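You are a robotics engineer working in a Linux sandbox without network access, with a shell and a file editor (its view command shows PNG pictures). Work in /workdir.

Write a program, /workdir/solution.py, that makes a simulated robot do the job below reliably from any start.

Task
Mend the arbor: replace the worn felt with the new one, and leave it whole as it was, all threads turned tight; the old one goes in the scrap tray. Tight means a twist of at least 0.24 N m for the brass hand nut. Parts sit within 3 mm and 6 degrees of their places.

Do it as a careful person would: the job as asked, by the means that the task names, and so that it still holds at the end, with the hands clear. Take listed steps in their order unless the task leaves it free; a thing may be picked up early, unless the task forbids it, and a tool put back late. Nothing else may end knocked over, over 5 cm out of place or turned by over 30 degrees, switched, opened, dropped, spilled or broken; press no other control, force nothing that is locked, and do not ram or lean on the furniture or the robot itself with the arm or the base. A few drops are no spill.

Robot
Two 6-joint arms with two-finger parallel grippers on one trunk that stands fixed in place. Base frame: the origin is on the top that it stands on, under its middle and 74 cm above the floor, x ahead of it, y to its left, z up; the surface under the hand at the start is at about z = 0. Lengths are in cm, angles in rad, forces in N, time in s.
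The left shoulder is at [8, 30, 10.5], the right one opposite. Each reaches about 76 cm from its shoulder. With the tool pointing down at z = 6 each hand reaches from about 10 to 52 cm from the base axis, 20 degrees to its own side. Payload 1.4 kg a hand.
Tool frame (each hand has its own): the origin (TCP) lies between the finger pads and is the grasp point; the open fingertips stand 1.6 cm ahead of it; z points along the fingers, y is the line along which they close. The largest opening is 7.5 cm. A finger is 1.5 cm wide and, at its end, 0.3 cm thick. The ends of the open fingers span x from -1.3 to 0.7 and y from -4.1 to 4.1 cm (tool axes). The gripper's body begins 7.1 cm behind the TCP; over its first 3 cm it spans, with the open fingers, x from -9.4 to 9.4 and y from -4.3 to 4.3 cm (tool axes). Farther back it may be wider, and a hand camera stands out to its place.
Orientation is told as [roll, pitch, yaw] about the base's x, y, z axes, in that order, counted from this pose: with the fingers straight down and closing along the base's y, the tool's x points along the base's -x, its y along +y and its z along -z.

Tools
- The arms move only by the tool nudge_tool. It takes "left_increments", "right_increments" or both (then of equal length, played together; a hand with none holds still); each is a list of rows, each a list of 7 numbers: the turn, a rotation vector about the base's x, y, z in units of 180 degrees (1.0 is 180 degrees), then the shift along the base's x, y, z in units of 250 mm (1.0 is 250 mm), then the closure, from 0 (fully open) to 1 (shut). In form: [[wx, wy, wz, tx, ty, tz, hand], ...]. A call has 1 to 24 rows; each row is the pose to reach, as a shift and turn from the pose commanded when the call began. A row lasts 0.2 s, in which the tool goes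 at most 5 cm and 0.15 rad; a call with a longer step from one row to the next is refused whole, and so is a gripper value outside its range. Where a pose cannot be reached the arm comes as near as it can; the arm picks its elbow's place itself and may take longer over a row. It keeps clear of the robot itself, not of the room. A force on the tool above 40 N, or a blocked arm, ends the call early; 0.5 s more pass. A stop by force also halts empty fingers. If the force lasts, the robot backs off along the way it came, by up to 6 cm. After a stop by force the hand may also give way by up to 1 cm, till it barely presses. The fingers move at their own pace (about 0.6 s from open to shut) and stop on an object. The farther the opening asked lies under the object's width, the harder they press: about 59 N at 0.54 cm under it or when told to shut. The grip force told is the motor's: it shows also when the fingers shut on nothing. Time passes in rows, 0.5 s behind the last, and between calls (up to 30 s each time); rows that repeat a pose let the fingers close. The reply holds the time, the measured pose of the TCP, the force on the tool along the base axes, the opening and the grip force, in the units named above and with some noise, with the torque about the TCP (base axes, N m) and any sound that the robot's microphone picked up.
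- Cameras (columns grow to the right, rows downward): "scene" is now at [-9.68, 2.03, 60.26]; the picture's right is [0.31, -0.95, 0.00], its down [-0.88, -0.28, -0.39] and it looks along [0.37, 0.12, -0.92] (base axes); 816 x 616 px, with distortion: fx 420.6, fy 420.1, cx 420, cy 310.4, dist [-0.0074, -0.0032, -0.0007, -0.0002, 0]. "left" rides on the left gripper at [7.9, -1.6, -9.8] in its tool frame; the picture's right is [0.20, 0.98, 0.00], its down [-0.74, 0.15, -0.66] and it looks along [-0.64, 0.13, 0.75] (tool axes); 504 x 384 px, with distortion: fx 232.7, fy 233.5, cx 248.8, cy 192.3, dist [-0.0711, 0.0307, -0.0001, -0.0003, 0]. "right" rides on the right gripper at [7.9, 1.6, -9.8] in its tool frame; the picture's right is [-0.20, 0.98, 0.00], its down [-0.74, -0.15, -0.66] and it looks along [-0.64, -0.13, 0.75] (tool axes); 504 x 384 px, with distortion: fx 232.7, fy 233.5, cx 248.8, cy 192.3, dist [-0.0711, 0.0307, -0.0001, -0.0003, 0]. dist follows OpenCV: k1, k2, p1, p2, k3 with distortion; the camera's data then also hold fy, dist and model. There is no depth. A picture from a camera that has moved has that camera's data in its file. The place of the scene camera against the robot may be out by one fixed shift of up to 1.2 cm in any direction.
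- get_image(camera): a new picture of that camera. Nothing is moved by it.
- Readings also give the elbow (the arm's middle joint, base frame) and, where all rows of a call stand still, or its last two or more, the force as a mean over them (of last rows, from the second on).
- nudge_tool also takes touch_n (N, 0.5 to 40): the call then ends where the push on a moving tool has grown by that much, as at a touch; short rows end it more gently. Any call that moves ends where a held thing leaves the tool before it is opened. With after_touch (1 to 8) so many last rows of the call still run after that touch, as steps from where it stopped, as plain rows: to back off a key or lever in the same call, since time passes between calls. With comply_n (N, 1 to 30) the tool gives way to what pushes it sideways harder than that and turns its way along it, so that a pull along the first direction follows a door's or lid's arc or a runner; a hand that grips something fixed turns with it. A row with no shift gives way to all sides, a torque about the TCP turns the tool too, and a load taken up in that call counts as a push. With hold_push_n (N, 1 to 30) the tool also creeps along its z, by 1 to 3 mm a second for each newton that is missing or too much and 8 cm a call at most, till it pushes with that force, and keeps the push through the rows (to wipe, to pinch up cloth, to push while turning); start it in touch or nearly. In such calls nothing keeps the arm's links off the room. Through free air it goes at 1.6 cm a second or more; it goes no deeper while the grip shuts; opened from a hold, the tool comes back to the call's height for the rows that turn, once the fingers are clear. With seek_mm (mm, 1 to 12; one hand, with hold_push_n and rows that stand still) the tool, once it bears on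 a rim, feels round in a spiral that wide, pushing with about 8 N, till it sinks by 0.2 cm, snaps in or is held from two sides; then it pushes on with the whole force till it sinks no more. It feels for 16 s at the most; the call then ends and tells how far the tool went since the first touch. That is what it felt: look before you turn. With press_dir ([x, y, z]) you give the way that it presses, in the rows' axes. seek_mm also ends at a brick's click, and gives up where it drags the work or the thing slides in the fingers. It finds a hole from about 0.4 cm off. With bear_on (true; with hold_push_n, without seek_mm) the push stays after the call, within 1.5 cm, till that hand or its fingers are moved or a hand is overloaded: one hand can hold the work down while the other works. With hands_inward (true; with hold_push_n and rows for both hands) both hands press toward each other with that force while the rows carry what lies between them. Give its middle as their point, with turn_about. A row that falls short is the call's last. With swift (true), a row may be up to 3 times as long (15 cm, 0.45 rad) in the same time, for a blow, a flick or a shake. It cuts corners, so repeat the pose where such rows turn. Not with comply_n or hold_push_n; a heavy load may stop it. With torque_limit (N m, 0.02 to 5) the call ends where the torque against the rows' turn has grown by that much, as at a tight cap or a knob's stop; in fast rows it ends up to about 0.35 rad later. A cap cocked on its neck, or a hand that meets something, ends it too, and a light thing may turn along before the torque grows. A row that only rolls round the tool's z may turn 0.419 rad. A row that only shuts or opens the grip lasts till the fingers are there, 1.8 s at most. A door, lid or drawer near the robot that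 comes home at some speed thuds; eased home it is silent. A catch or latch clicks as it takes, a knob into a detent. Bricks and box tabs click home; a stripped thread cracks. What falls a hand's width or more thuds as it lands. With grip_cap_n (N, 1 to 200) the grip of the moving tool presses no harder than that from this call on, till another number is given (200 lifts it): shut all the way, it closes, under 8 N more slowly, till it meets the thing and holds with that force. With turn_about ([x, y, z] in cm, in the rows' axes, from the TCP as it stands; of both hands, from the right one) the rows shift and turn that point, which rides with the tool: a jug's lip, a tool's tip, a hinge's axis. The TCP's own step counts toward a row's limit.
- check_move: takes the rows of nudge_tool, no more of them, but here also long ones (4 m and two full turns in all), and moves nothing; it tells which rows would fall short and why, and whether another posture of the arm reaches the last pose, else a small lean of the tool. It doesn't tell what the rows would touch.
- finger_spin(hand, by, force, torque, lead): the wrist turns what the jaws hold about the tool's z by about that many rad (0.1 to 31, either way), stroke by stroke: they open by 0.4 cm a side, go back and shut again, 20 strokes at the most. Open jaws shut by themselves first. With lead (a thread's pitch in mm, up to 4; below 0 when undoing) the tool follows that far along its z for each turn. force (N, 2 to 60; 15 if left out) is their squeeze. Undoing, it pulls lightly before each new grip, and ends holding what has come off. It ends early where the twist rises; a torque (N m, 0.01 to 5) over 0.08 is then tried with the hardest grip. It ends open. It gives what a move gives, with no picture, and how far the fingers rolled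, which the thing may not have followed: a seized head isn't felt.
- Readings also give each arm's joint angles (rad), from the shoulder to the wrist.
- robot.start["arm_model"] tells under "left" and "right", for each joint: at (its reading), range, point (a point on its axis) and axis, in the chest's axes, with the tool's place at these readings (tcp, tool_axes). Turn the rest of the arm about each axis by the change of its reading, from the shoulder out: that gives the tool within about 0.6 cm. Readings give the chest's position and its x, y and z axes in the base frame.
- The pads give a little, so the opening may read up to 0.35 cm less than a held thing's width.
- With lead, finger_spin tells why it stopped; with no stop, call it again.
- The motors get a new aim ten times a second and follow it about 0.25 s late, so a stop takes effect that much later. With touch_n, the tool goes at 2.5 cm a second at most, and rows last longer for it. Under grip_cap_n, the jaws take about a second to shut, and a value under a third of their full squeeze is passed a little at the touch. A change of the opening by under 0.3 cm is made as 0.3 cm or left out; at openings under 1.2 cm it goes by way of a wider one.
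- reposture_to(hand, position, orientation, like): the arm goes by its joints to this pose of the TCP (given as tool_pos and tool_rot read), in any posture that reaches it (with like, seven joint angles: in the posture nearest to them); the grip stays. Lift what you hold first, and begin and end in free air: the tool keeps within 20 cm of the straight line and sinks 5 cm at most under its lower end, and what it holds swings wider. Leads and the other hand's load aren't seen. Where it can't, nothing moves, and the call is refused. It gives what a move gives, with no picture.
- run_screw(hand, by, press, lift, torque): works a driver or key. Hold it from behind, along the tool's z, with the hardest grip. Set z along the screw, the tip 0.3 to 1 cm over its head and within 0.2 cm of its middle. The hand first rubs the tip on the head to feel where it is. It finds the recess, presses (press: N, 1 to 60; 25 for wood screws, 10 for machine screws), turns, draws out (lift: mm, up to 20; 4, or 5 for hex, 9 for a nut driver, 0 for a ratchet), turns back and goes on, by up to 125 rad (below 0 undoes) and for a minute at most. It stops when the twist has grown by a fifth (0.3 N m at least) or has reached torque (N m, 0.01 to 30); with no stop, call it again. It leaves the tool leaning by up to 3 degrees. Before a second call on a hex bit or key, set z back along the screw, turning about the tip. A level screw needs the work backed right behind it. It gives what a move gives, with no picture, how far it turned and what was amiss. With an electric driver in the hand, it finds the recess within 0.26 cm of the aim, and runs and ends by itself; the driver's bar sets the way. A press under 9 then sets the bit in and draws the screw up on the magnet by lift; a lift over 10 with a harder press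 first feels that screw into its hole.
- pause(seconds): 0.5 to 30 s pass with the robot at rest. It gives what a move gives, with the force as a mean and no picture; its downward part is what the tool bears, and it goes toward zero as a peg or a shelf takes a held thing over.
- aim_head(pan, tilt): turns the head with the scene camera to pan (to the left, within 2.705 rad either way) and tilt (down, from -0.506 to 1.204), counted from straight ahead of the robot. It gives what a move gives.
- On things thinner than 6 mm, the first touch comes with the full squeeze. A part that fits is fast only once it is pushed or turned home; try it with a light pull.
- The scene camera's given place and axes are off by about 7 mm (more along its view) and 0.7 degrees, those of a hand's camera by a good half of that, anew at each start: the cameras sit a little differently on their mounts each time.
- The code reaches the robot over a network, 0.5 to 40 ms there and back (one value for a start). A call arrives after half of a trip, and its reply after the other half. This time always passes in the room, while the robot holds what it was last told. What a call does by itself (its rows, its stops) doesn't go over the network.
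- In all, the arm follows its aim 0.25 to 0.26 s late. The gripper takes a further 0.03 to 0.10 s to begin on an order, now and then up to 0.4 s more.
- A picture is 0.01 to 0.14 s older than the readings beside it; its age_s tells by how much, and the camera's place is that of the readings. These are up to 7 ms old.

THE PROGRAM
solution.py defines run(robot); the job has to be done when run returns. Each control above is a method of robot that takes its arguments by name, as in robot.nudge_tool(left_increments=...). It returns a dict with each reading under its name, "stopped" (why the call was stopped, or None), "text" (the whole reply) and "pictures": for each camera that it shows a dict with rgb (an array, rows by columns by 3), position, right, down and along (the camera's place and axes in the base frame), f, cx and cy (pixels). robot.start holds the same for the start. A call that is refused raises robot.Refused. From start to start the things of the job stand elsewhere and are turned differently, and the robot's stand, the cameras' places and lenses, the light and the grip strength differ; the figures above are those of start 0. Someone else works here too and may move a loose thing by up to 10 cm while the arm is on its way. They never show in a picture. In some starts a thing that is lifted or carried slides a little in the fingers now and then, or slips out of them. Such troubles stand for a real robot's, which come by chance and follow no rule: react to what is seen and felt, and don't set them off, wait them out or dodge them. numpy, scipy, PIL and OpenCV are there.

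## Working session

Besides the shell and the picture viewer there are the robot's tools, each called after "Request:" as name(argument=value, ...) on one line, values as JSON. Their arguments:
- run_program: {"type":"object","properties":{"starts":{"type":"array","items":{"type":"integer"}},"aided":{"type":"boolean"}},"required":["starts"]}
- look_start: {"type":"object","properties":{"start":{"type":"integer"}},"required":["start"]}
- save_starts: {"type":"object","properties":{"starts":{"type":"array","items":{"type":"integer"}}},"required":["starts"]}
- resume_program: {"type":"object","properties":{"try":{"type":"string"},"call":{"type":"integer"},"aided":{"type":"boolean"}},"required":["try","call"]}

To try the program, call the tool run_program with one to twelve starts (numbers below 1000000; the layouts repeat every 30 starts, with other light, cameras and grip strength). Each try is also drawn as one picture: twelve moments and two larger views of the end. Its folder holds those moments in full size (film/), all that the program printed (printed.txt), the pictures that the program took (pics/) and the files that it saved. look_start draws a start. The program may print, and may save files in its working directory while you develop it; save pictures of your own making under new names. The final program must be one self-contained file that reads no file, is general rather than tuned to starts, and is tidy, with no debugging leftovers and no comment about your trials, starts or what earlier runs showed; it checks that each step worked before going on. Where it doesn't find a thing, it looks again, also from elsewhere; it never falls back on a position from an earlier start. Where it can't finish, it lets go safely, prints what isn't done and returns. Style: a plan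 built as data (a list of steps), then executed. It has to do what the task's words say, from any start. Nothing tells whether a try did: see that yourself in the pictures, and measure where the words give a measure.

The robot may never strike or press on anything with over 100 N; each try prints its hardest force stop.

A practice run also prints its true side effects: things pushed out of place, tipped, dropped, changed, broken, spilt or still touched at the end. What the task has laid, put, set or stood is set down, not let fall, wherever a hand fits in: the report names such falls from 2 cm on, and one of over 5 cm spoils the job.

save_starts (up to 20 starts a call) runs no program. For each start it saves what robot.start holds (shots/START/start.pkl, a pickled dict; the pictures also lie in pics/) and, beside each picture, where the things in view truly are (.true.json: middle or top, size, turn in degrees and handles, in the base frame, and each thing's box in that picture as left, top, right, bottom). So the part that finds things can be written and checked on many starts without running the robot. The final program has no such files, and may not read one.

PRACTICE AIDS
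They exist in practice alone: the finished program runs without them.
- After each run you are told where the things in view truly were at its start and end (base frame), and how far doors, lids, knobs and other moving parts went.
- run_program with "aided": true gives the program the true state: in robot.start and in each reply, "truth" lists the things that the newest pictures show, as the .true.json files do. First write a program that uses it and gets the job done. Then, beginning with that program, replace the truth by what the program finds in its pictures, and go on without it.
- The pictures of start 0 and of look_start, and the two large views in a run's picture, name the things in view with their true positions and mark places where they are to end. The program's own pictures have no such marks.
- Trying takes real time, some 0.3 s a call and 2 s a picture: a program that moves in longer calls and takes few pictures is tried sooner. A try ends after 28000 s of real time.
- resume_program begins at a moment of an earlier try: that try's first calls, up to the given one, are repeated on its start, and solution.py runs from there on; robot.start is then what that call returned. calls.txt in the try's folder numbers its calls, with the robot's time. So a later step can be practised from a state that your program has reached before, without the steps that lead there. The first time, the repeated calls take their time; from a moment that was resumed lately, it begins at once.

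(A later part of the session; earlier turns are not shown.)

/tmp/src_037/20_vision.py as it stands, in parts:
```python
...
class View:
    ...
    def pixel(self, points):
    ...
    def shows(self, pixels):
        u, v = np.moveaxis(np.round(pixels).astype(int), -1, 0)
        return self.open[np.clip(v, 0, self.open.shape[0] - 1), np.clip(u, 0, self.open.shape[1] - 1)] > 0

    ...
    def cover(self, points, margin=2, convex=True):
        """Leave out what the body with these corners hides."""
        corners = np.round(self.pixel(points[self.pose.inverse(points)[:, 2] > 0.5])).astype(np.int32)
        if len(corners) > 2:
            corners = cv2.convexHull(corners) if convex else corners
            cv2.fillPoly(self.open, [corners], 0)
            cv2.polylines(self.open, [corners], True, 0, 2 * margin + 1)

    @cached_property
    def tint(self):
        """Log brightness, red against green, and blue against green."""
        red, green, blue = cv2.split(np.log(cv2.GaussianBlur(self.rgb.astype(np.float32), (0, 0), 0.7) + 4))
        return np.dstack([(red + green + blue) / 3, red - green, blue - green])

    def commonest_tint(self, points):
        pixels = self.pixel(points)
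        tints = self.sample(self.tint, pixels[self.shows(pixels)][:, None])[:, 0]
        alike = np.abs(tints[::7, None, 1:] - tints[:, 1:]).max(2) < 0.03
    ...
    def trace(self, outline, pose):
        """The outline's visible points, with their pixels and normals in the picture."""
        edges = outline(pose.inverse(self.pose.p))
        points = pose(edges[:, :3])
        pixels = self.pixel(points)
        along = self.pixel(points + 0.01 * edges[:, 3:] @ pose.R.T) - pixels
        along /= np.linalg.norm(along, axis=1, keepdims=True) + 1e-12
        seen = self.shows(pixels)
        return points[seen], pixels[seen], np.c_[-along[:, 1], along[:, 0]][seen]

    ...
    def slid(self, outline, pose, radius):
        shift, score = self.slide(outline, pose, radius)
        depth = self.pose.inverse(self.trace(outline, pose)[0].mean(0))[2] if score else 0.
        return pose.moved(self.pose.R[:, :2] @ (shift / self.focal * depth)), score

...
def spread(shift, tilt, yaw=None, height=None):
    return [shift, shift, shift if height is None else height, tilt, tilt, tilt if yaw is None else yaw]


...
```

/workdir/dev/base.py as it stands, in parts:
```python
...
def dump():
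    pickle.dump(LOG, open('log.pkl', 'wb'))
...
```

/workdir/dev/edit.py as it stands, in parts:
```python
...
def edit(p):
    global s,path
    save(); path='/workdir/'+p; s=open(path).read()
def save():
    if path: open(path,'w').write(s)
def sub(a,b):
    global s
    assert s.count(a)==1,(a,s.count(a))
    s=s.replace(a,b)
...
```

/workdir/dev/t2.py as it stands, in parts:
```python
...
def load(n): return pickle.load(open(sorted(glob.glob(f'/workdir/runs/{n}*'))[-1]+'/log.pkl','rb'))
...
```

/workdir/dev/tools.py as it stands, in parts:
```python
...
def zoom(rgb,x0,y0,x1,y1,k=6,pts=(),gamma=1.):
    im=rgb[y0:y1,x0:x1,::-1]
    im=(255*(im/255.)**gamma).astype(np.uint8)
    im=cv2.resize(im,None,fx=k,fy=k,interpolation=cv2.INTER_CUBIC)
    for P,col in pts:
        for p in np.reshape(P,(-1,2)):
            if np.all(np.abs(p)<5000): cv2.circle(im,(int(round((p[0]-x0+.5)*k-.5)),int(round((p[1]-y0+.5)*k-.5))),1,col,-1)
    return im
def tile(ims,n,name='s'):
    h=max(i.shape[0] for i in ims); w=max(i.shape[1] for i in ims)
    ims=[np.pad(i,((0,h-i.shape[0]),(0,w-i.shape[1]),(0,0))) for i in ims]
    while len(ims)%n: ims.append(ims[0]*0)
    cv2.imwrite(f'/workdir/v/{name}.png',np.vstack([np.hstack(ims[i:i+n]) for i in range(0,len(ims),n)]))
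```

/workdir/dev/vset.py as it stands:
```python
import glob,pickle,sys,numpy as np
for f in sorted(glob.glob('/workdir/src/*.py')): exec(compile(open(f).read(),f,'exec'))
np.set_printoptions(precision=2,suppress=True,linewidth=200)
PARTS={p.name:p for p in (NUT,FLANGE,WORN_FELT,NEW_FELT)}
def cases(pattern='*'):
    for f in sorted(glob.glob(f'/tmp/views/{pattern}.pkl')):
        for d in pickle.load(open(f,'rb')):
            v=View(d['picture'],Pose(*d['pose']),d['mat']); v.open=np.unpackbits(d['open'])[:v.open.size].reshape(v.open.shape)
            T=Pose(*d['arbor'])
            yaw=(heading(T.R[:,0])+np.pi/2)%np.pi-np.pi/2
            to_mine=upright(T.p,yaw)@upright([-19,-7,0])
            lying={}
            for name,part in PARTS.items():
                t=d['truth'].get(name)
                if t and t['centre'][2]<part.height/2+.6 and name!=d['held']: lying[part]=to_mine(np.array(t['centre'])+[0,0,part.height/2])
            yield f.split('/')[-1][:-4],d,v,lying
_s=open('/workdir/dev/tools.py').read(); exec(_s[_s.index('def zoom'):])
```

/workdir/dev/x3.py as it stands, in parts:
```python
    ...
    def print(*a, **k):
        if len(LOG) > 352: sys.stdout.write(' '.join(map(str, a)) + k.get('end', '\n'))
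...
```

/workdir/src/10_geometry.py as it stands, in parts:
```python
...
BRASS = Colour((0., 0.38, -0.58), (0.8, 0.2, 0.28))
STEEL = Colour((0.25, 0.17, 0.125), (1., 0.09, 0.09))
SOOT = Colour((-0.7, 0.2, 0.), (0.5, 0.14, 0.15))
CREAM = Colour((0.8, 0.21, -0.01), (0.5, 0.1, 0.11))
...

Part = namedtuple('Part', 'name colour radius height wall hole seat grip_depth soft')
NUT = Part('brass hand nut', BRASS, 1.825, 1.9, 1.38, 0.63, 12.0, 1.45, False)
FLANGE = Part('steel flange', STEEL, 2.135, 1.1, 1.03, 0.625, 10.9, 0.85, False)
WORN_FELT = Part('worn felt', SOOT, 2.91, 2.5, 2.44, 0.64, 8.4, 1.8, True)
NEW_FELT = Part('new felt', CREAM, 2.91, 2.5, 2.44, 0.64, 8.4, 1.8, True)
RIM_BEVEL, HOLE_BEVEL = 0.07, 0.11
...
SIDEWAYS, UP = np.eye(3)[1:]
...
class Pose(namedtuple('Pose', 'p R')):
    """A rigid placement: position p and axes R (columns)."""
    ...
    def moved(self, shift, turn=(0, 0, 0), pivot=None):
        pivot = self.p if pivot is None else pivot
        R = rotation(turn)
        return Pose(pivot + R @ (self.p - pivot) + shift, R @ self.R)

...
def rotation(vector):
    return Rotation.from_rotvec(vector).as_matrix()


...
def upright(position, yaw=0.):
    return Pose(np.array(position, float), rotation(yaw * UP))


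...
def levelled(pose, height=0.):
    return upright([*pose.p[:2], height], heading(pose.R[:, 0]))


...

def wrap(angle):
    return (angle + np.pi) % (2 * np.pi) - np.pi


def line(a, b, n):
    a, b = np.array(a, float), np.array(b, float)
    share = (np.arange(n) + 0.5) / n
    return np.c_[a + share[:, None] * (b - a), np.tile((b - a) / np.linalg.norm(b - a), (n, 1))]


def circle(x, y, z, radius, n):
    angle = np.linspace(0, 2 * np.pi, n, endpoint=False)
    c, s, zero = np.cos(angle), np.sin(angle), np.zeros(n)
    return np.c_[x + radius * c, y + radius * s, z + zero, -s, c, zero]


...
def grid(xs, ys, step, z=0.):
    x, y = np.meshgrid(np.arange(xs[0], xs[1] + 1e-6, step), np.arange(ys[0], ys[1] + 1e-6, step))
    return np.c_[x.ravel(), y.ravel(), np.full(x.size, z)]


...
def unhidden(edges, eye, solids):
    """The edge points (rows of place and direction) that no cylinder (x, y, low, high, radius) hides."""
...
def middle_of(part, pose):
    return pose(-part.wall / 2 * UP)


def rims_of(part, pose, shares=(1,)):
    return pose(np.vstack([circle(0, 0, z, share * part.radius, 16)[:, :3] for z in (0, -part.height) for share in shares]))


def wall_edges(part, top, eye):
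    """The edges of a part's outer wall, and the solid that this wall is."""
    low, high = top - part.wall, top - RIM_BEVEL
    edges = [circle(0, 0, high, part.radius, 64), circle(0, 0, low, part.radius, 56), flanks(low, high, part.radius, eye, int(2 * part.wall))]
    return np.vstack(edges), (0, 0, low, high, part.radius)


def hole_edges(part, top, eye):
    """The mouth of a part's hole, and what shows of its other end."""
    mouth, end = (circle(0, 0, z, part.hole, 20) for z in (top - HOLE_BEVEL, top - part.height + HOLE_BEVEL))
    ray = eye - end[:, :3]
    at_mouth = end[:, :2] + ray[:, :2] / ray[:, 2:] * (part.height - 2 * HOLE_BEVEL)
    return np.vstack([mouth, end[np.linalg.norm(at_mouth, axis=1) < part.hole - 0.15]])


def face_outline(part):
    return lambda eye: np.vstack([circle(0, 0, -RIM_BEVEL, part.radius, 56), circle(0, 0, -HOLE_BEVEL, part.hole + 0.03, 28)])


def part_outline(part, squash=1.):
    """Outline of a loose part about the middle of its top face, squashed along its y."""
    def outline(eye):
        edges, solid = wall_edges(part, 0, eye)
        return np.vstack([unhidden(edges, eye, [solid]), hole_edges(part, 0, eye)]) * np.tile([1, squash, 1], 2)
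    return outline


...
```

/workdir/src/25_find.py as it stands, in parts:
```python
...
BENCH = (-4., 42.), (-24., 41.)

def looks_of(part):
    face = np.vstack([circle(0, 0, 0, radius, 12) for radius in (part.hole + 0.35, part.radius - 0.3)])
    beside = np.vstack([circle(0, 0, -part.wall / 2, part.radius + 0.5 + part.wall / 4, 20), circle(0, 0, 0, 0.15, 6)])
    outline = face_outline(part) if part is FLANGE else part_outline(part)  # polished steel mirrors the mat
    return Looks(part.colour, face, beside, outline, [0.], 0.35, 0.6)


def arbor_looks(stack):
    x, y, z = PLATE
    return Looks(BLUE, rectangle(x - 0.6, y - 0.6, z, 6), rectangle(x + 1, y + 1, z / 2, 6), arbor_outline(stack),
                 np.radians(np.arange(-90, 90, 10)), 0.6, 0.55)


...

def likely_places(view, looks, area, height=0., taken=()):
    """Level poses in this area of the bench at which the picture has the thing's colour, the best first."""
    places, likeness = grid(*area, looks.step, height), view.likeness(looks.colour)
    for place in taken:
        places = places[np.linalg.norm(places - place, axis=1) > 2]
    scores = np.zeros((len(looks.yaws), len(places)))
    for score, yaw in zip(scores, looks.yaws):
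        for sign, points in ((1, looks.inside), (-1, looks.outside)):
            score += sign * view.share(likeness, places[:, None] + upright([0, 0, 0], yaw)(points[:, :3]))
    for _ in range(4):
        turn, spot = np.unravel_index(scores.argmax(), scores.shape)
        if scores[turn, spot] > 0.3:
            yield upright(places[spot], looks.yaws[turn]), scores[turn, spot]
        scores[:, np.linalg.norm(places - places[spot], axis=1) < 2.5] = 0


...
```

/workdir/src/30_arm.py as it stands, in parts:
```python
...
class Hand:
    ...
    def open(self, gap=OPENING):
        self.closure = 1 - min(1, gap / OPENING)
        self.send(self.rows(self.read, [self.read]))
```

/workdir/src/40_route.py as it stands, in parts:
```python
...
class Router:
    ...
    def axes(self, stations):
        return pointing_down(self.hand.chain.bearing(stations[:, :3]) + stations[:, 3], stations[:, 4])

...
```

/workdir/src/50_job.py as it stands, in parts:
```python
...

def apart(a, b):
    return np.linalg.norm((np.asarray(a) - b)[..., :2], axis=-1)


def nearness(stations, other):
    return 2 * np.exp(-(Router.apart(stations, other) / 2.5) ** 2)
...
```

```bash
cd /workdir; cat dev/tools.py | head -60; cat dev/replay.py; ls /tmp/views; cat /tmp/boss.py
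```

```text
for f in ('base','kin','cam','fit'): exec(open(f'/workdir/dev/{f}.py').read())
import glob
def load(n): return pickle.load(open(sorted(glob.glob(f'/workdir/runs/{n}*'))[-1]+'/log.pkl','rb'))
def zoom(rgb,x0,y0,x1,y1,k=6,pts=(),gamma=1.):
    im=rgb[y0:y1,x0:x1,::-1]
    im=(255*(im/255.)**gamma).astype(np.uint8)
    im=cv2.resize(im,None,fx=k,fy=k,interpolation=cv2.INTER_CUBIC)
    for P,col in pts:
        for p in np.reshape(P,(-1,2)):
            if np.all(np.abs(p)<5000): cv2.circle(im,(int(round((p[0]-x0+.5)*k-.5)),int(round((p[1]-y0+.5)*k-.5))),1,col,-1)
    return im
def tile(ims,n,name='s'):
    h=max(i.shape[0] for i in ims); w=max(i.shape[1] for i in ims)
    ims=[np.pad(i,((0,h-i.shape[0]),(0,w-i.shape[1]),(0,0))) for i in ims]
    while len(ims)%n: ims.append(ims[0]*0)
    cv2.imwrite(f'/workdir/v/{name}.png',np.vstack([np.hstack(ims[i:i+n]) for i in range(0,len(ims),n)]))
# usage: exec, then replay('010_start2'[, experiment]) ; fills SHOWN/TRACE
import glob,sys
def replay(run_name, exp=None, upto=100000):
    G=globals()
    files=sorted(glob.glob('/workdir/src/[1-5]*.py'))+[f'/workdir/dev/{exp}.py'] if exp else sorted(glob.glob('/workdir/src/*.py'))
    for f in files+['/workdir/dev/wrap.py']: exec(compile(open(f).read(),f,'exec'),G)
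    G['KEEP']=True; G['RESUME']=(sorted(glob.glob(f'/workdir/runs/{run_name}*'))[0]+'/log.pkl',upto)
    class End(BaseException): pass
    class R:
        start=None; Refused=type('Refused',(Exception,),{})
        def __getattr__(s,n): raise End()
    try: G['run'](R())
    except End: pass
_s=open('/workdir/dev/tools.py').read(); exec(_s[_s.index('def zoom'):])
def overlay(entry,k=3,box=None,gamma=.7):
    n,v,o,f=entry; _,px,_=v.trace(o,f.pose)
    if box is None:
        if len(px)==0: px=np.array([[250,190.]])
        lo=np.maximum(px.min(0)-25,0).astype(int); hi=(px.max(0)+25).astype(int); box=(*lo,*hi)
    im=zoom(v.rgb,*box,k,[(px,(0,0,255))],gamma)
    cv2.putText(im,'%d %.2f'%(n,f.support),(2,12),0,.45,(0,255,255)); return im
027_start0.pkl
027_start1.pkl
027_start10.pkl
027_start3.pkl
027_start4.pkl
027_start7.pkl
027_start8.pkl
027_start9.pkl
036_start11.pkl
036_start12.pkl
036_start13.pkl
036_start14.pkl
036_start15.pkl
036_start16.pkl
036_start17.pkl
036_start18.pkl
036_start19.pkl
036_start2.pkl
036_start5.pkl
036_start6.pkl
037_start17.pkl
037_start20.pkl
037_start23.pkl
039_start13.pkl
039_start17.pkl
039_start19.pkl
039_start20.pkl
039_start22.pkl
039_start23.pkl
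039_start24.pkl
039_start26.pkl
039_start27.pkl
039_start29.pkl
039_start3.pkl
039_start8.pkl
exec(open('/workdir/dev/vset.py').read())
ims=[]
for run_,d,v,lying in cases('039_start[12][70]'):
    t=d['truth'].get(NUT.name)
    if not t or t['tilt']<170 or d['cam']!='left' or d['held'] or t['centre'][2]>2: continue
    c=np.array(t['centre']); 
    if not v.shows(v.pixel(c[None]))[0]: continue
    def wall(eye):
        e,s=wall_edges(NUT,0,eye); return unhidden(e,eye,[s])
    g=upright([*c[:2],1.4]); f=v.fit(wall,g,spread(.8,.01,height=.3),v.slid(wall,g,16)[0])
    if f.support<.7: continue
    out=[]
    for z in (0,.45,.52):
        rs=np.arange(.5,1.5,.025); sc=[]
        for r in rs:
            _,px,n=v.trace(lambda e:circle(0,0,z,r,48),f.pose); sc.append(np.minimum(v.edge_strength(px[:,None],n),.15).mean() if len(px) else 0)
        sc=np.array(sc); pk=[i for i in range(1,len(rs)-1) if sc[i]>=sc[i-1] and sc[i]>sc[i+1] and sc[i]>.03]
        out.append((z,[(round(rs[i],2),round(sc[i],3)) for i in pk]))
    print(run_,d['n'],f.pose.p,'%.2f'%f.support,str(out).replace('np.float64','').replace('np.float32',''))
    px=v.pixel(f.pose.p[None])[0].astype(int)
    if len(ims)<8: ims.append(cv2.resize(np.pad(v.rgb,((50,50),(50,50),(0,0)))[px[1]:px[1]+100,px[0]:px[0]+100],(350,350),interpolation=cv2.INTER_CUBIC))
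ims+=[ims[0]*0]*(8-len(ims))
cv2.imwrite('/tmp/a.png',np.vstack([np.hstack(ims[:4]),np.hstack(ims[4:])])[...,::-1])
```

```bash
cd /workdir; cp -r src /tmp/src_039; python3 - <<'E'
exec(open('dev/edit.py').read())
edit('src/10_geometry.py')
sub("""'name colour radius height wall hole seat grip_depth soft')
NUT = Part('brass hand nut', BRASS, 1.825, 1.9, 1.38, 0.63, 12.0, 1.45, False)
FLANGE = Part('steel flange', STEEL, 2.135, 1.1, 1.03, 0.625, 10.9, 0.85, False)
WORN_FELT = Part('worn felt', SOOT, 2.91, 2.5, 2.44, 0.64, 8.4, 1.8, True)
NEW_FELT = Part('new felt', CREAM, 2.91, 2.5, 2.44, 0.64, 8.4, 1.8, True)""",
"""'name colour radius height wall boss hole seat grip_depth soft')
NUT = Part('brass hand nut', BRASS, 1.825, 1.9, 1.38, 1.24, 0.63, 12.0, 1.45, False)
FLANGE = Part('steel flange', STEEL, 2.135, 1.1, 1.03, 0, 0.625, 10.9, 0.85, False)
WORN_FELT = Part('worn felt', SOOT, 2.91, 2.5, 2.44, 0, 0.64, 8.4, 1.8, True)
NEW_FELT = Part('new felt', CREAM, 2.91, 2.5, 2.44, 0, 0.64, 8.4, 1.8, True)""")
sub('''def rims_of(part, pose, shares=(1,)):
    return pose(np.vstack([circle(0, 0, z, share * part.radius, 16)[:, :3] for z in (0, -part.height) for share in shares]))
''','''def rims_of(part, pose, shares=(1,)):
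    rims = (0, part.radius), (-part.wall, part.radius), (-part.height, part.boss or part.radius)
    return pose(np.vstack([circle(0, 0, z, share * radius, 16)[:, :3] for z, radius in rims for share in shares]))


def turned_over(part, pose):
    return pose.moved(0, np.pi * pose.R[:, 1], middle_of(part, pose))
''')
sub('''    """The mouth of a part's hole, and what shows of its other end."""
    mouth, end = (circle(0, 0, z, part.hole, 20) for z in (top - HOLE_BEVEL, top - part.height + HOLE_BEVEL))
    ray = eye - end[:, :3]
    at_mouth = end[:, :2] + ray[:, :2] / ray[:, 2:] * (part.height - 2 * HOLE_BEVEL)
    return np.vstack([mouth, end[np.linalg.norm(at_mouth, axis=1) < part.hole - 0.15]])


def face_outline(part):
    return lambda eye: np.vstack([circle(0, 0, -RIM_BEVEL, part.radius, 56), circle(0, 0, -HOLE_BEVEL, part.hole + 0.03, 28)])
''','''    """The near mouth of a part's hole, and what shows of the far one."""
    near, far = sorted((top - HOLE_BEVEL, top - part.height + HOLE_BEVEL), key=lambda z: abs(eye[2] - z))
    if abs(eye[2] - near) < 0.25 * np.hypot(*eye[:2]):
        return np.zeros((0, 6))
    mouth, end = (circle(0, 0, z, part.hole, 20) for z in (near, far))
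    at_mouth = end[:, :2] + (eye[:2] - end[:, :2]) * (near - far) / (eye[2] - far)
    return np.vstack([mouth, end[np.linalg.norm(at_mouth, axis=1) < part.hole - 0.15]])
''')
sub('''        edges, solid = wall_edges(part, 0, eye)
        return np.vstack([unhidden(edges, eye, [solid]), hole_edges(part, 0, eye)]) * np.tile([1, squash, 1], 2)
    return outline
''','''        edges, wall = wall_edges(part, 0, eye)
        boss = 0, 0, -part.height, -part.wall, part.boss
        if part.boss:
            edges = np.vstack([edges, circle(0, 0, RIM_BEVEL - part.height, part.boss, 48)])
        return np.vstack([unhidden(edges, eye, [wall, boss]), hole_edges(part, 0, eye)]) * np.tile([1, squash, 1], 2)
    return outline


def lying_outline(part):
    """The same for a part on the bench. The flange's polished wall mirrors the mat, so only its face shows from above."""
    face = np.vstack([circle(0, 0, -RIM_BEVEL, part.radius, 56), circle(0, 0, -HOLE_BEVEL, part.hole + 0.03, 28)])
    return lambda eye: face if part is FLANGE and eye[2] > 0.4 * np.hypot(*eye[:2]) else part_outline(part)(eye)
''')
sub('''def wrap(angle):''','''def unit(vectors):
    return vectors / (np.linalg.norm(vectors, axis=-1, keepdims=True) + 1e-12)


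def wrap(angle):''')
sub("np.tile((b - a) / np.linalg.norm(b - a), (n, 1))","np.tile(unit(b - a), (n, 1))")
edit('src/20_vision.py')
sub('''        along = self.pixel(points + 0.01 * edges[:, 3:] @ pose.R.T) - pixels
        along /= np.linalg.norm(along, axis=1, keepdims=True) + 1e-12
''','''        along = unit(self.pixel(points + 0.01 * edges[:, 3:] @ pose.R.T) - pixels)
''')
sub('''    @cached_property
    def gradient(self):''','''    def filling(self, likeness, corners):
        """How much greater the likeness is on the body with these corners than round it."""
        body = cv2.fillConvexPoly(np.zeros_like(self.open), cv2.convexHull(np.round(self.pixel(corners)).astype(np.int32)), 1)
        near, far = (cv2.dilate(body, np.ones((size, size), np.uint8)) for size in (3, 13))
        return cv2.mean(likeness, body & self.open)[0] - cv2.mean(likeness, (far - near) & self.open)[0]

    @cached_property
    def gradient(self):''')
edit('src/25_find.py')
i=s.index('def looks_of'); j=s.index('def arbor_looks'); s=s[:i]+s[j:]
i=s.index('def likely_places')
s=s[:i]+'''def peaks(places, scores):
    """The numbers of the few best places that lie well apart."""
    scores = scores.copy()
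    for _ in range(4):
        if np.any(scores > 0.3):
            best = scores.argmax()
            yield best
            scores[np.linalg.norm(places - places[best], axis=1) < 2.5] = 0


def likely_places(view, looks, area):
    """Level poses in this area of the bench at which the picture has the thing's colour, the best first."""
    places, likeness = grid(*area, looks.step), view.likeness(looks.colour)
    scores = np.zeros((len(looks.yaws), len(places)))
    for score, yaw in zip(scores, looks.yaws):
        for sign, points in ((1, looks.inside), (-1, looks.outside)):
            score += sign * view.share(likeness, places[:, None] + upright([0, 0, 0], yaw)(points[:, :3]))
    for best in peaks(places, scores.max(0)):
        yield upright(places[best], looks.yaws[scores[:, best].argmax()]), scores[:, best].max()


def find(view, looks, area):
    """The level pose of a thing in this area of the bench, or None."""
    best, best_score = None, 2 * looks.least
    for guess, score in likely_places(view, looks, area):
        start = view.slid(looks.outline, guess, 8)[0]
        fit = view.fit(looks.outline, guess, spread(2 * looks.step, 0.01, 0.15, 0.3), start, reaches=(5, 4, 3, 2, 2))
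        if fit.support > looks.least and fit.count >= 40 and fit.support + score > best_score:
            best, best_score = levelled(fit.pose), fit.support + score
    return best


def blobs(view, part, likeness, area, taken):
    """Places at which the picture has a patch of about a part's size, however the part may lie."""
    places = grid(*area, 0.35, part.height / 2)
    places = places[view.shows(view.pixel(places)) & np.all([apart(places, other) > 2 for other in taken], 0)]
    if not len(places):
        return places
    ray = unit(places - view.pose.p)
    across = unit(np.cross(ray, view.pose.R[:, 1]))
    facing = np.stack([across, np.cross(ray, across)], 1)
    core, body, beside = (view.share(likeness, places[:, None] + circle(0, 0, 0, share * part.radius, 12)[:, :2] @ facing)
                          for share in (0.48, 0.8, 1.35))
    return places[list(peaks(places, (core + body) / 2 - beside))]


def brought_down(part, pose, eye, floor=0.):
    """The pose, moved along the line of sight until the part rests on the floor."""
    ray = eye - middle_of(part, pose)
    return pose.moved(ray / ray[2] * (floor - rims_of(part, pose)[:, 2].min()))


def attitudes(part, tilts):
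    yaws = np.linspace(0, 2 * np.pi, 12, endpoint=False)
    tilts = {*tilts, *(np.pi - tilt for tilt in tilts if part.boss)}
    return [rotation(yaw * UP) @ rotation(tilt * SIDEWAYS) for tilt in tilts for yaw in (yaws if tilt % np.pi else [0])]


def fit_part(view, part, likeness, place, attitudes, play):
    """The likeliest pose of a part that shows at this place, with about one of these attitudes, and its score."""
    outline, eye = lying_outline(part), view.pose.p
    reach = int(np.clip(0.3 * view.focal[0] * part.radius / np.linalg.norm(place - eye), 5, 12))
    guesses = [brought_down(part, Pose(place + part.wall / 2 * axes[:, 2], axes), eye) for axes in attitudes]
    starts = [view.slid(outline, guess, reach) for guess in guesses]
    merits = [score + view.filling(likeness, rims_of(part, start)) for start, score in starts]
    found = []
    for k in np.argsort(merits)[-6:]:
        start = brought_down(part, starts[k][0], eye)
        fit = view.fit(outline, start, spread(0.7, play, height=0.3), pivot=middle_of(part, start), reaches=(5, 4, 3, 2, 2))
        found.append((fit, view.filling(likeness, rims_of(part, fit.pose))))
    return found


def apart(a, b):
    return np.linalg.norm((np.asarray(a) - b)[..., :2], axis=-1)


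def around(place, reach):
    return tuple((middle - reach, middle + reach) for middle in place[:2])
'''
edit('src/50_job.py')
sub('''def apart(a, b):
    return np.linalg.norm((np.asarray(a) - b)[..., :2], axis=-1)


''','')
save()
E
cat > /tmp/c1.py <<'E'
exec(open('/workdir/dev/vset.py').read())
import collections,time
rows=[]; k=0
for run_,d,v,lying in cases(sys.argv[1]):
    k+=1
    if d['cam']=='left' and k%int(sys.argv[2]): continue
    for part in PARTS.values():
        t=d['truth'].get(part.name); top=lying.get(part)
        L=v.likeness(part.colour); t0=time.time()
        vis=top is not None and v.shows(v.pixel(upright(top)(circle(0,0,0,part.radius+.3,16)[:,:3]))).mean()
        B=blobs(v,part,L,BENCH,[]); got=False
        for b in B:
            right=(top is not None and apart(b,top)<2) or (part.name in d['loose'] and apart(b,d['loose'][part.name])<2)
            got|=right
            res={}
            for nm,att,play in (('up',attitudes(part,[0])[:1],.01),('down',attitudes(part,[0])[1:],.01),('odd',attitudes(part,[.25,.6,np.pi/2]),.15)):
                if att:
                    f,c=max(fit_part(v,part,L,b,att,play),key=lambda x:x[0].support+x[1]); res[nm]=(f.support,c,f.count,np.degrees(np.arccos(np.clip(f.pose.R[2,2],-1,1))),rims_of(part,f.pose)[:,2].min(),middle_of(part,f.pose))
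            rows.append(dict(run=run_,n=d['n'],cam=d['cam'],part=part.name,right=bool(right),vis=vis,tilt=t and t['tilt'],res=res,b=b,top=top))
        if vis and vis>.9 and not got: print('no blob',run_,d['n'],d['cam'],part.name,top,B)
pickle.dump(rows,open(sys.argv[3],'wb')); print(len(rows))
E
(time python3 /tmp/c1.py '03[79]*' 3 /tmp/r1.pkl) > /tmp/o1 2>&1 & (time python3 /tmp/c1.py '036*' 4 /tmp/r2.pkl) > /tmp/o2 2>&1; wait; cat /tmp/o1 /tmp/o2
```

```text
no blob 037_start20 142 left steel flange [ 0.51 13.5   1.15] [[ 5.1  21.5   0.55]
 [-1.55  1.9   0.55]
 [ 1.95 -0.55  0.55]
 [ 2.3  21.85  0.55]]
2965

real	8m22.419s
user	8m16.817s
sys	0m1.108s
no blob 036_start2 118 scene steel flange [28.88 -1.36  1.15] [[ 4.05 36.9   0.55]
 [ 3.35 21.15  0.55]
 [-0.5   2.6   0.55]
 [28.9  -6.5   0.55]]
no blob 036_start2 170 scene steel flange [28.88 -1.36  1.15] [[ 4.05 36.9   0.55]
 [ 3.35 21.15  0.55]
 [28.55 -5.45  0.55]
 [-0.5   2.6   0.55]]
no blob 036_start2 179 scene steel flange [28.88 -1.36  1.15] [[ 4.05 36.9   0.55]
 [28.9  -5.1   0.55]
 [ 3.35 21.15  0.55]
 [-0.5   2.6   0.55]]
no blob 036_start2 188 scene steel flange [28.88 -1.36  1.15] [[ 4.05 36.9   0.55]
 [28.9  -5.1   0.55]
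 [ 3.35 21.15  0.55]
 [-0.85 -4.4   0.55]]
no blob 036_start2 197 scene steel flange [28.88 -1.36  1.15] [[ 4.05 36.9   0.55]
 [ 3.35 21.15  0.55]
 [28.9  -5.1   0.55]
 [-0.5   2.6   0.55]]
no blob 036_start2 206 scene steel flange [28.88 -1.36  1.15] [[ 4.05 36.9   0.55]
 [ 3.35 21.15  0.55]
 [-0.5   2.6   0.55]
 [28.9  -5.45  0.55]]
1699

real	4m31.830s
user	4m28.091s
sys	0m2.479s
```

```bash
cd /workdir; cat > /tmp/c2.py <<'E'
import pickle,numpy as np,collections
np.set_printoptions(precision=2,suppress=True,linewidth=200)
rows=pickle.load(open('/tmp/r1.pkl','rb'))+pickle.load(open('/tmp/r2.pkl','rb'))
q=lambda a:np.percentile(a,[0,2,10,50,90,98,100]) if len(a) else None
for part in ('brass hand nut','steel flange','worn felt','new felt'):
  for cam in ('left','scene'):
    print('==',part,cam)
    R=[r for r in rows if r['part']==part and r['cam']==cam]
    for nm,sel in (('true up',lambda r:r['right'] and (r['vis'] or 0)>.8 and (r['tilt'] or 0)<5),('true down',lambda r:r['right'] and (r['vis'] or 0)>.8 and (r['tilt'] or 0)>170),('false',lambda r:not r['right'])):
        S=[r for r in R if sel(r)]
        if not S: continue
        for att in ('up','down','odd'):
            A=np.array([r['res'][att][:3] for r in S if att in r['res'] and r['res'][att][2]>=40])
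            if len(A): print('  %-9s %-4s n%4d sup'%(nm,att,len(A)),q(A[:,0]),'col',q(A[:,1]),'sum',q(A[:,0]+A[:,1])[[0,1,2,4,5,6]])
E
python3 /tmp/c2.py
```

```text
== brass hand nut left
  true up   up   n  57 sup [0.68 0.77 0.86 0.91 0.97 0.99 1.  ] col [0.38 0.61 0.67 0.77 0.81 0.83 0.84] sum [1.27 1.45 1.59 1.72 1.75 1.76]
  true up   down n  57 sup [0.31 0.34 0.41 0.57 0.7  0.73 0.76] col [0.39 0.62 0.67 0.76 0.81 0.84 0.84] sum [0.81 0.99 1.17 1.42 1.45 1.48]
  true up   odd  n  57 sup [0.71 0.82 0.86 0.91 0.97 0.99 1.  ] col [0.38 0.62 0.67 0.77 0.81 0.82 0.84] sum [1.28 1.46 1.58 1.72 1.76 1.76]
  true down up   n   3 sup [0.56 0.57 0.61 0.82 0.83 0.84 0.84] col [0.41 0.41 0.44 0.58 0.74 0.77 0.78] sum [1.23 1.23 1.25 1.4  1.41 1.42]
  true down down n   3 sup [0.7  0.71 0.72 0.81 0.86 0.87 0.88] col [0.41 0.42 0.44 0.58 0.77 0.81 0.82] sum [1.22 1.23 1.27 1.51 1.51 1.52]
  true down odd  n   3 sup [0.77 0.77 0.78 0.84 0.85 0.86 0.86] col [0.4  0.41 0.44 0.59 0.78 0.82 0.83] sum [1.24 1.25 1.28 1.57 1.59 1.6 ]
  false     up   n 204 sup [0.03 0.05 0.1  0.19 0.28 0.38 0.51] col [-0.03  0.03  0.09  0.15  0.26  0.3   0.49] sum [0.08 0.17 0.26 0.49 0.62 0.95]
  false     down n 201 sup [0.04 0.05 0.09 0.14 0.24 0.33 0.47] col [-0.35  0.03  0.1   0.18  0.28  0.34  0.51] sum [-0.15  0.15  0.24  0.45  0.63  0.87]
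  false     odd  n 204 sup [0.13 0.15 0.26 0.5  0.77 0.95 0.98] col [-0.27  0.16  0.21  0.3   0.41  0.52  0.71] sum [0.33 0.38 0.49 1.14 1.41 1.62]
== brass hand nut scene
  true up   up   n  13 sup [0.73 0.73 0.73 0.75 0.81 0.83 0.83] col [0.66 0.66 0.66 0.69 0.77 0.77 0.77] sum [1.43 1.43 1.44 1.5  1.5  1.5 ]
  true up   down n  13 sup [0.32 0.32 0.32 0.46 0.52 0.52 0.52] col [0.65 0.65 0.65 0.66 0.71 0.74 0.74] sum [0.97 0.98 0.98 1.23 1.26 1.27]
  true up   odd  n  13 sup [0.73 0.73 0.73 0.74 0.82 0.83 0.83] col [0.65 0.66 0.66 0.67 0.74 0.74 0.74] sum [1.4  1.4  1.4  1.48 1.5  1.5 ]
  true down up   n   1 sup [0.68 0.68 0.68 0.68 0.68 0.68 0.68] col [0.77 0.77 0.77 0.77 0.77 0.77 0.77] sum [1.45 1.45 1.45 1.45 1.45 1.45]
  true down down n   1 sup [0.63 0.63 0.63 0.63 0.63 0.63 0.63] col [0.77 0.77 0.77 0.77 0.77 0.77 0.77] sum [1.4 1.4 1.4 1.4 1.4 1.4]
  true down odd  n   1 sup [0.75 0.75 0.75 0.75 0.75 0.75 0.75] col [0.81 0.81 0.81 0.81 0.81 0.81 0.81] sum [1.56 1.56 1.56 1.56 1.56 1.56]
  false     up   n  20 sup [0.24 0.24 0.25 0.27 0.3  0.31 0.31] col [-0.04  0.03  0.15  0.21  0.22  0.22  0.22] sum [0.27 0.33 0.45 0.49 0.52 0.53]
  false     down n  20 sup [0.14 0.15 0.15 0.2  0.24 0.29 0.29] col [0.15 0.16 0.18 0.19 0.22 0.25 0.27] sum [0.37 0.37 0.38 0.44 0.48 0.48]
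  false     odd  n  20 sup [0.32 0.32 0.33 0.36 0.47 0.51 0.51] col [0.28 0.28 0.28 0.3  0.32 0.32 0.33] sum [0.61 0.61 0.63 0.79 0.81 0.81]
== steel flange left
  true up   up   n  52 sup [0.61 0.73 0.87 0.95 1.   1.   1.  ] col [0.34 0.39 0.58 0.78 0.83 0.84 0.84] sum [1.02 1.16 1.51 1.8  1.82 1.83]
  true up   odd  n  52 sup [0.68 0.68 0.8  0.92 1.   1.   1.  ] col [0.34 0.39 0.57 0.77 0.81 0.83 0.84] sum [1.2  1.2  1.41 1.79 1.82 1.84]
  false     up   n1726 sup [0.   0.09 0.12 0.17 0.26 0.32 1.  ] col [-0.16  0.05  0.18  0.32  0.43  0.5   0.74] sum [-0.09  0.25  0.34  0.64  0.72  1.71]
  false     odd  n1766 sup [0.08 0.17 0.23 0.3  0.55 0.72 0.98] col [-0.14  0.2   0.3   0.41  0.58  0.68  0.87] sum [0.24 0.47 0.58 0.99 1.38 1.65]
== steel flange scene
  true up   up   n   7 sup [1. 1. 1. 1. 1. 1. 1.] col [0.84 0.84 0.84 0.85 0.85 0.85 0.85] sum [1.84 1.84 1.84 1.85 1.85 1.85]
  true up   odd  n   7 sup [0.96 0.97 0.99 1.   1.   1.   1.  ] col [0.82 0.82 0.82 0.83 0.84 0.84 0.84] sum [1.78 1.79 1.81 1.84 1.84 1.84]
  false     up   n  49 sup [0.14 0.17 0.18 0.25 0.4  0.45 0.5 ] col [0.24 0.27 0.34 0.43 0.51 0.54 0.57] sum [0.44 0.5  0.64 0.79 0.88 0.91]
  false     odd  n  49 sup [0.23 0.26 0.28 0.44 0.62 0.65 0.77] col [0.29 0.34 0.38 0.47 0.57 0.6  0.62] sum [0.75 0.75 0.77 1.16 1.2  1.39]
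== worn felt left
  true up   up   n  71 sup [0.24 0.41 0.9  0.95 0.97 0.98 0.98] col [0.14 0.19 0.57 0.61 0.73 0.79 0.82] sum [0.5  0.55 1.5  1.63 1.72 1.74]
  true up   odd  n  71 sup [0.44 0.54 0.92 0.96 0.98 0.98 0.98] col [0.34 0.51 0.57 0.6  0.73 0.79 0.82] sum [0.79 1.11 1.52 1.66 1.72 1.75]
  false     up   n1673 sup [0.   0.07 0.11 0.19 0.31 0.41 0.91] col [-0.26  0.05  0.13  0.26  0.4   0.55  0.72] sum [-0.05  0.19  0.29  0.64  0.92  1.56]
  false     odd  n1633 sup [0.08 0.18 0.24 0.38 0.63 0.77 0.98] col [-0.05  0.11  0.21  0.35  0.48  0.59  0.71] sum [0.32 0.43 0.53 1.03 1.17 1.55]
== worn felt scene
  true up   up   n   5 sup [0.9  0.9  0.9  0.92 0.92 0.93 0.93] col [0.73 0.73 0.73 0.73 0.73 0.73 0.73] sum [1.63 1.63 1.63 1.66 1.66 1.66]
  true up   odd  n   5 sup [0.91 0.91 0.91 0.92 0.92 0.93 0.93] col [0.73 0.73 0.73 0.73 0.73 0.73 0.73] sum [1.64 1.64 1.64 1.65 1.65 1.65]
  false     up   n  51 sup [0.16 0.16 0.17 0.31 0.43 0.63 0.66] col [0.25 0.26 0.28 0.37 0.55 0.64 0.65] sum [0.46 0.51 0.53 0.85 1.27 1.29]
  false     odd  n  51 sup [0.25 0.25 0.3  0.43 0.75 0.84 0.85] col [0.28 0.3  0.36 0.43 0.6  0.66 0.66] sum [0.65 0.68 0.7  1.2  1.48 1.48]
== new felt left
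  true up   up   n 102 sup [0.07 0.15 0.85 0.93 0.97 0.98 0.99] col [0.19 0.32 0.54 0.75 0.89 0.94 0.95] sum [0.26 0.45 1.43 1.85 1.91 1.94]
  true up   odd  n 102 sup [0.17 0.25 0.86 0.94 0.98 0.99 0.99] col [0.39 0.51 0.54 0.75 0.89 0.94 0.95] sum [0.67 0.81 1.42 1.85 1.91 1.94]
  false     up   n 224 sup [0.   0.04 0.06 0.14 0.26 0.54 0.93] col [-0.12 -0.06  0.07  0.24  0.44  0.62  0.93] sum [-0.    0.06  0.18  0.66  1.28  1.71]
  false     odd  n 209 sup [0.04 0.08 0.14 0.28 0.59 0.92 0.98] col [-0.17  0.08  0.16  0.4   0.66  0.77  0.85] sum [0.22 0.32 0.4  1.09 1.51 1.7 ]
== new felt scene
  true up   up   n  10 sup [0.28 0.28 0.3  0.79 0.9  0.96 0.98] col [0.23 0.23 0.27 0.57 0.84 0.91 0.93] sum [0.52 0.55 0.65 1.81 1.82 1.83]
  true up   odd  n  10 sup [0.36 0.37 0.39 0.89 0.97 0.97 0.97] col [0.31 0.32 0.35 0.72 0.93 0.93 0.93] sum [0.7  0.7  0.71 1.82 1.82 1.82]
  false     up   n  11 sup [0.13 0.13 0.14 0.25 0.3  0.3  0.3 ] col [0.18 0.18 0.19 0.27 0.28 0.33 0.34] sum [0.31 0.32 0.33 0.58 0.59 0.59]
  false     odd  n  11 sup [0.24 0.24 0.27 0.39 0.43 0.45 0.45] col [0.19 0.19 0.2  0.3  0.34 0.55 0.6 ] sum [0.43 0.44 0.46 0.79 0.95 0.99]
```

```bash
cd /workdir; cat > /tmp/c3.py <<'E'
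exec(open('/workdir/dev/vset.py').read())
ims=[]
for run_,d,v,lying in cases('039_start[12][70]'):
    t=d['truth'].get(NUT.name)
    if not t or t['tilt']<170 or d['held'] or t['centre'][2]>2: continue
    c=np.array(t['centre']); L=v.likeness(BRASS)
    for b in blobs(v,NUT,L,around(c,3),[])[:1]:
        out=[fit_part(v,NUT,L,b,[a],.01)[0] for a in attitudes(NUT,[0])]
        print(run_,d['n'],d['cam'],[(round(f.support,2),f.count,round(c,2),rims_of(NUT,f.pose)[:,2].min().round(2)) for f,c in out])
        f=out[1][0]; px=v.pixel(middle_of(NUT,f.pose)[None])[0].astype(int); r=int(1.5*v.focal[0]*1.9/np.linalg.norm(b-v.pose.p))
        box=(max(0,px[0]-r),max(0,px[1]-r),px[0]+r,px[1]+r)
        ims.append(cv2.resize(zoom(v.rgb,*box,max(4,int(200/r)),[(v.trace(lying_outline(NUT),f.pose)[1],(255,0,0))],.8),(380,380),interpolation=cv2.INTER_AREA))
tile(ims[:12],4,'a')
E
python3 /tmp/c3.py | sed 's/np.float64//g'
```

```text
039_start17 210 left [(0.74, 117, 0.67, (-0.75)), (0.52, 161, 0.67, (-0.35))]
039_start17 214 left [(0.79, 120, 0.72, (-0.75)), (0.73, 164, 0.71, (-0.32))]
039_start17 216 left [(0.82, 118, 0.41, (-0.66)), (0.81, 160, 0.41, (-0.23))]
039_start17 218 left [(0.9, 116, 0.31, (-0.71)), (0.8, 160, 0.31, (-0.26))]
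039_start17 310 left [(0.78, 121, 0.69, (-0.7)), (0.69, 165, 0.69, (-0.23))]
039_start20 95 left [(0.56, 120, 0.78, (-0.58)), (0.71, 164, 0.82, (-0.59))]
039_start20 96 scene [(0.68, 123, 0.77, (-0.05)), (0.63, 167, 0.77, (0.01))]
039_start20 100 left [(0.81, 120, 0.75, (-0.89)), (0.8, 163, 0.75, (-0.47))]
039_start20 102 left [(0.84, 116, 0.58, (-0.72)), (0.88, 160, 0.58, (-0.28))]
039_start20 104 left [(0.84, 116, 0.56, (-0.7)), (0.92, 159, 0.57, (-0.26))]
039_start20 106 left [(0.86, 116, 0.42, (-0.7)), (0.81, 159, 0.43, (-0.23))]
039_start20 118 left [(0.72, 120, 0.75, (-0.87)), (0.73, 164, 0.74, (-0.42))]
039_start20 134 left [(0.72, 107, 0.81, (-1.22)), (0.66, 153, 0.81, (-0.87))]
```

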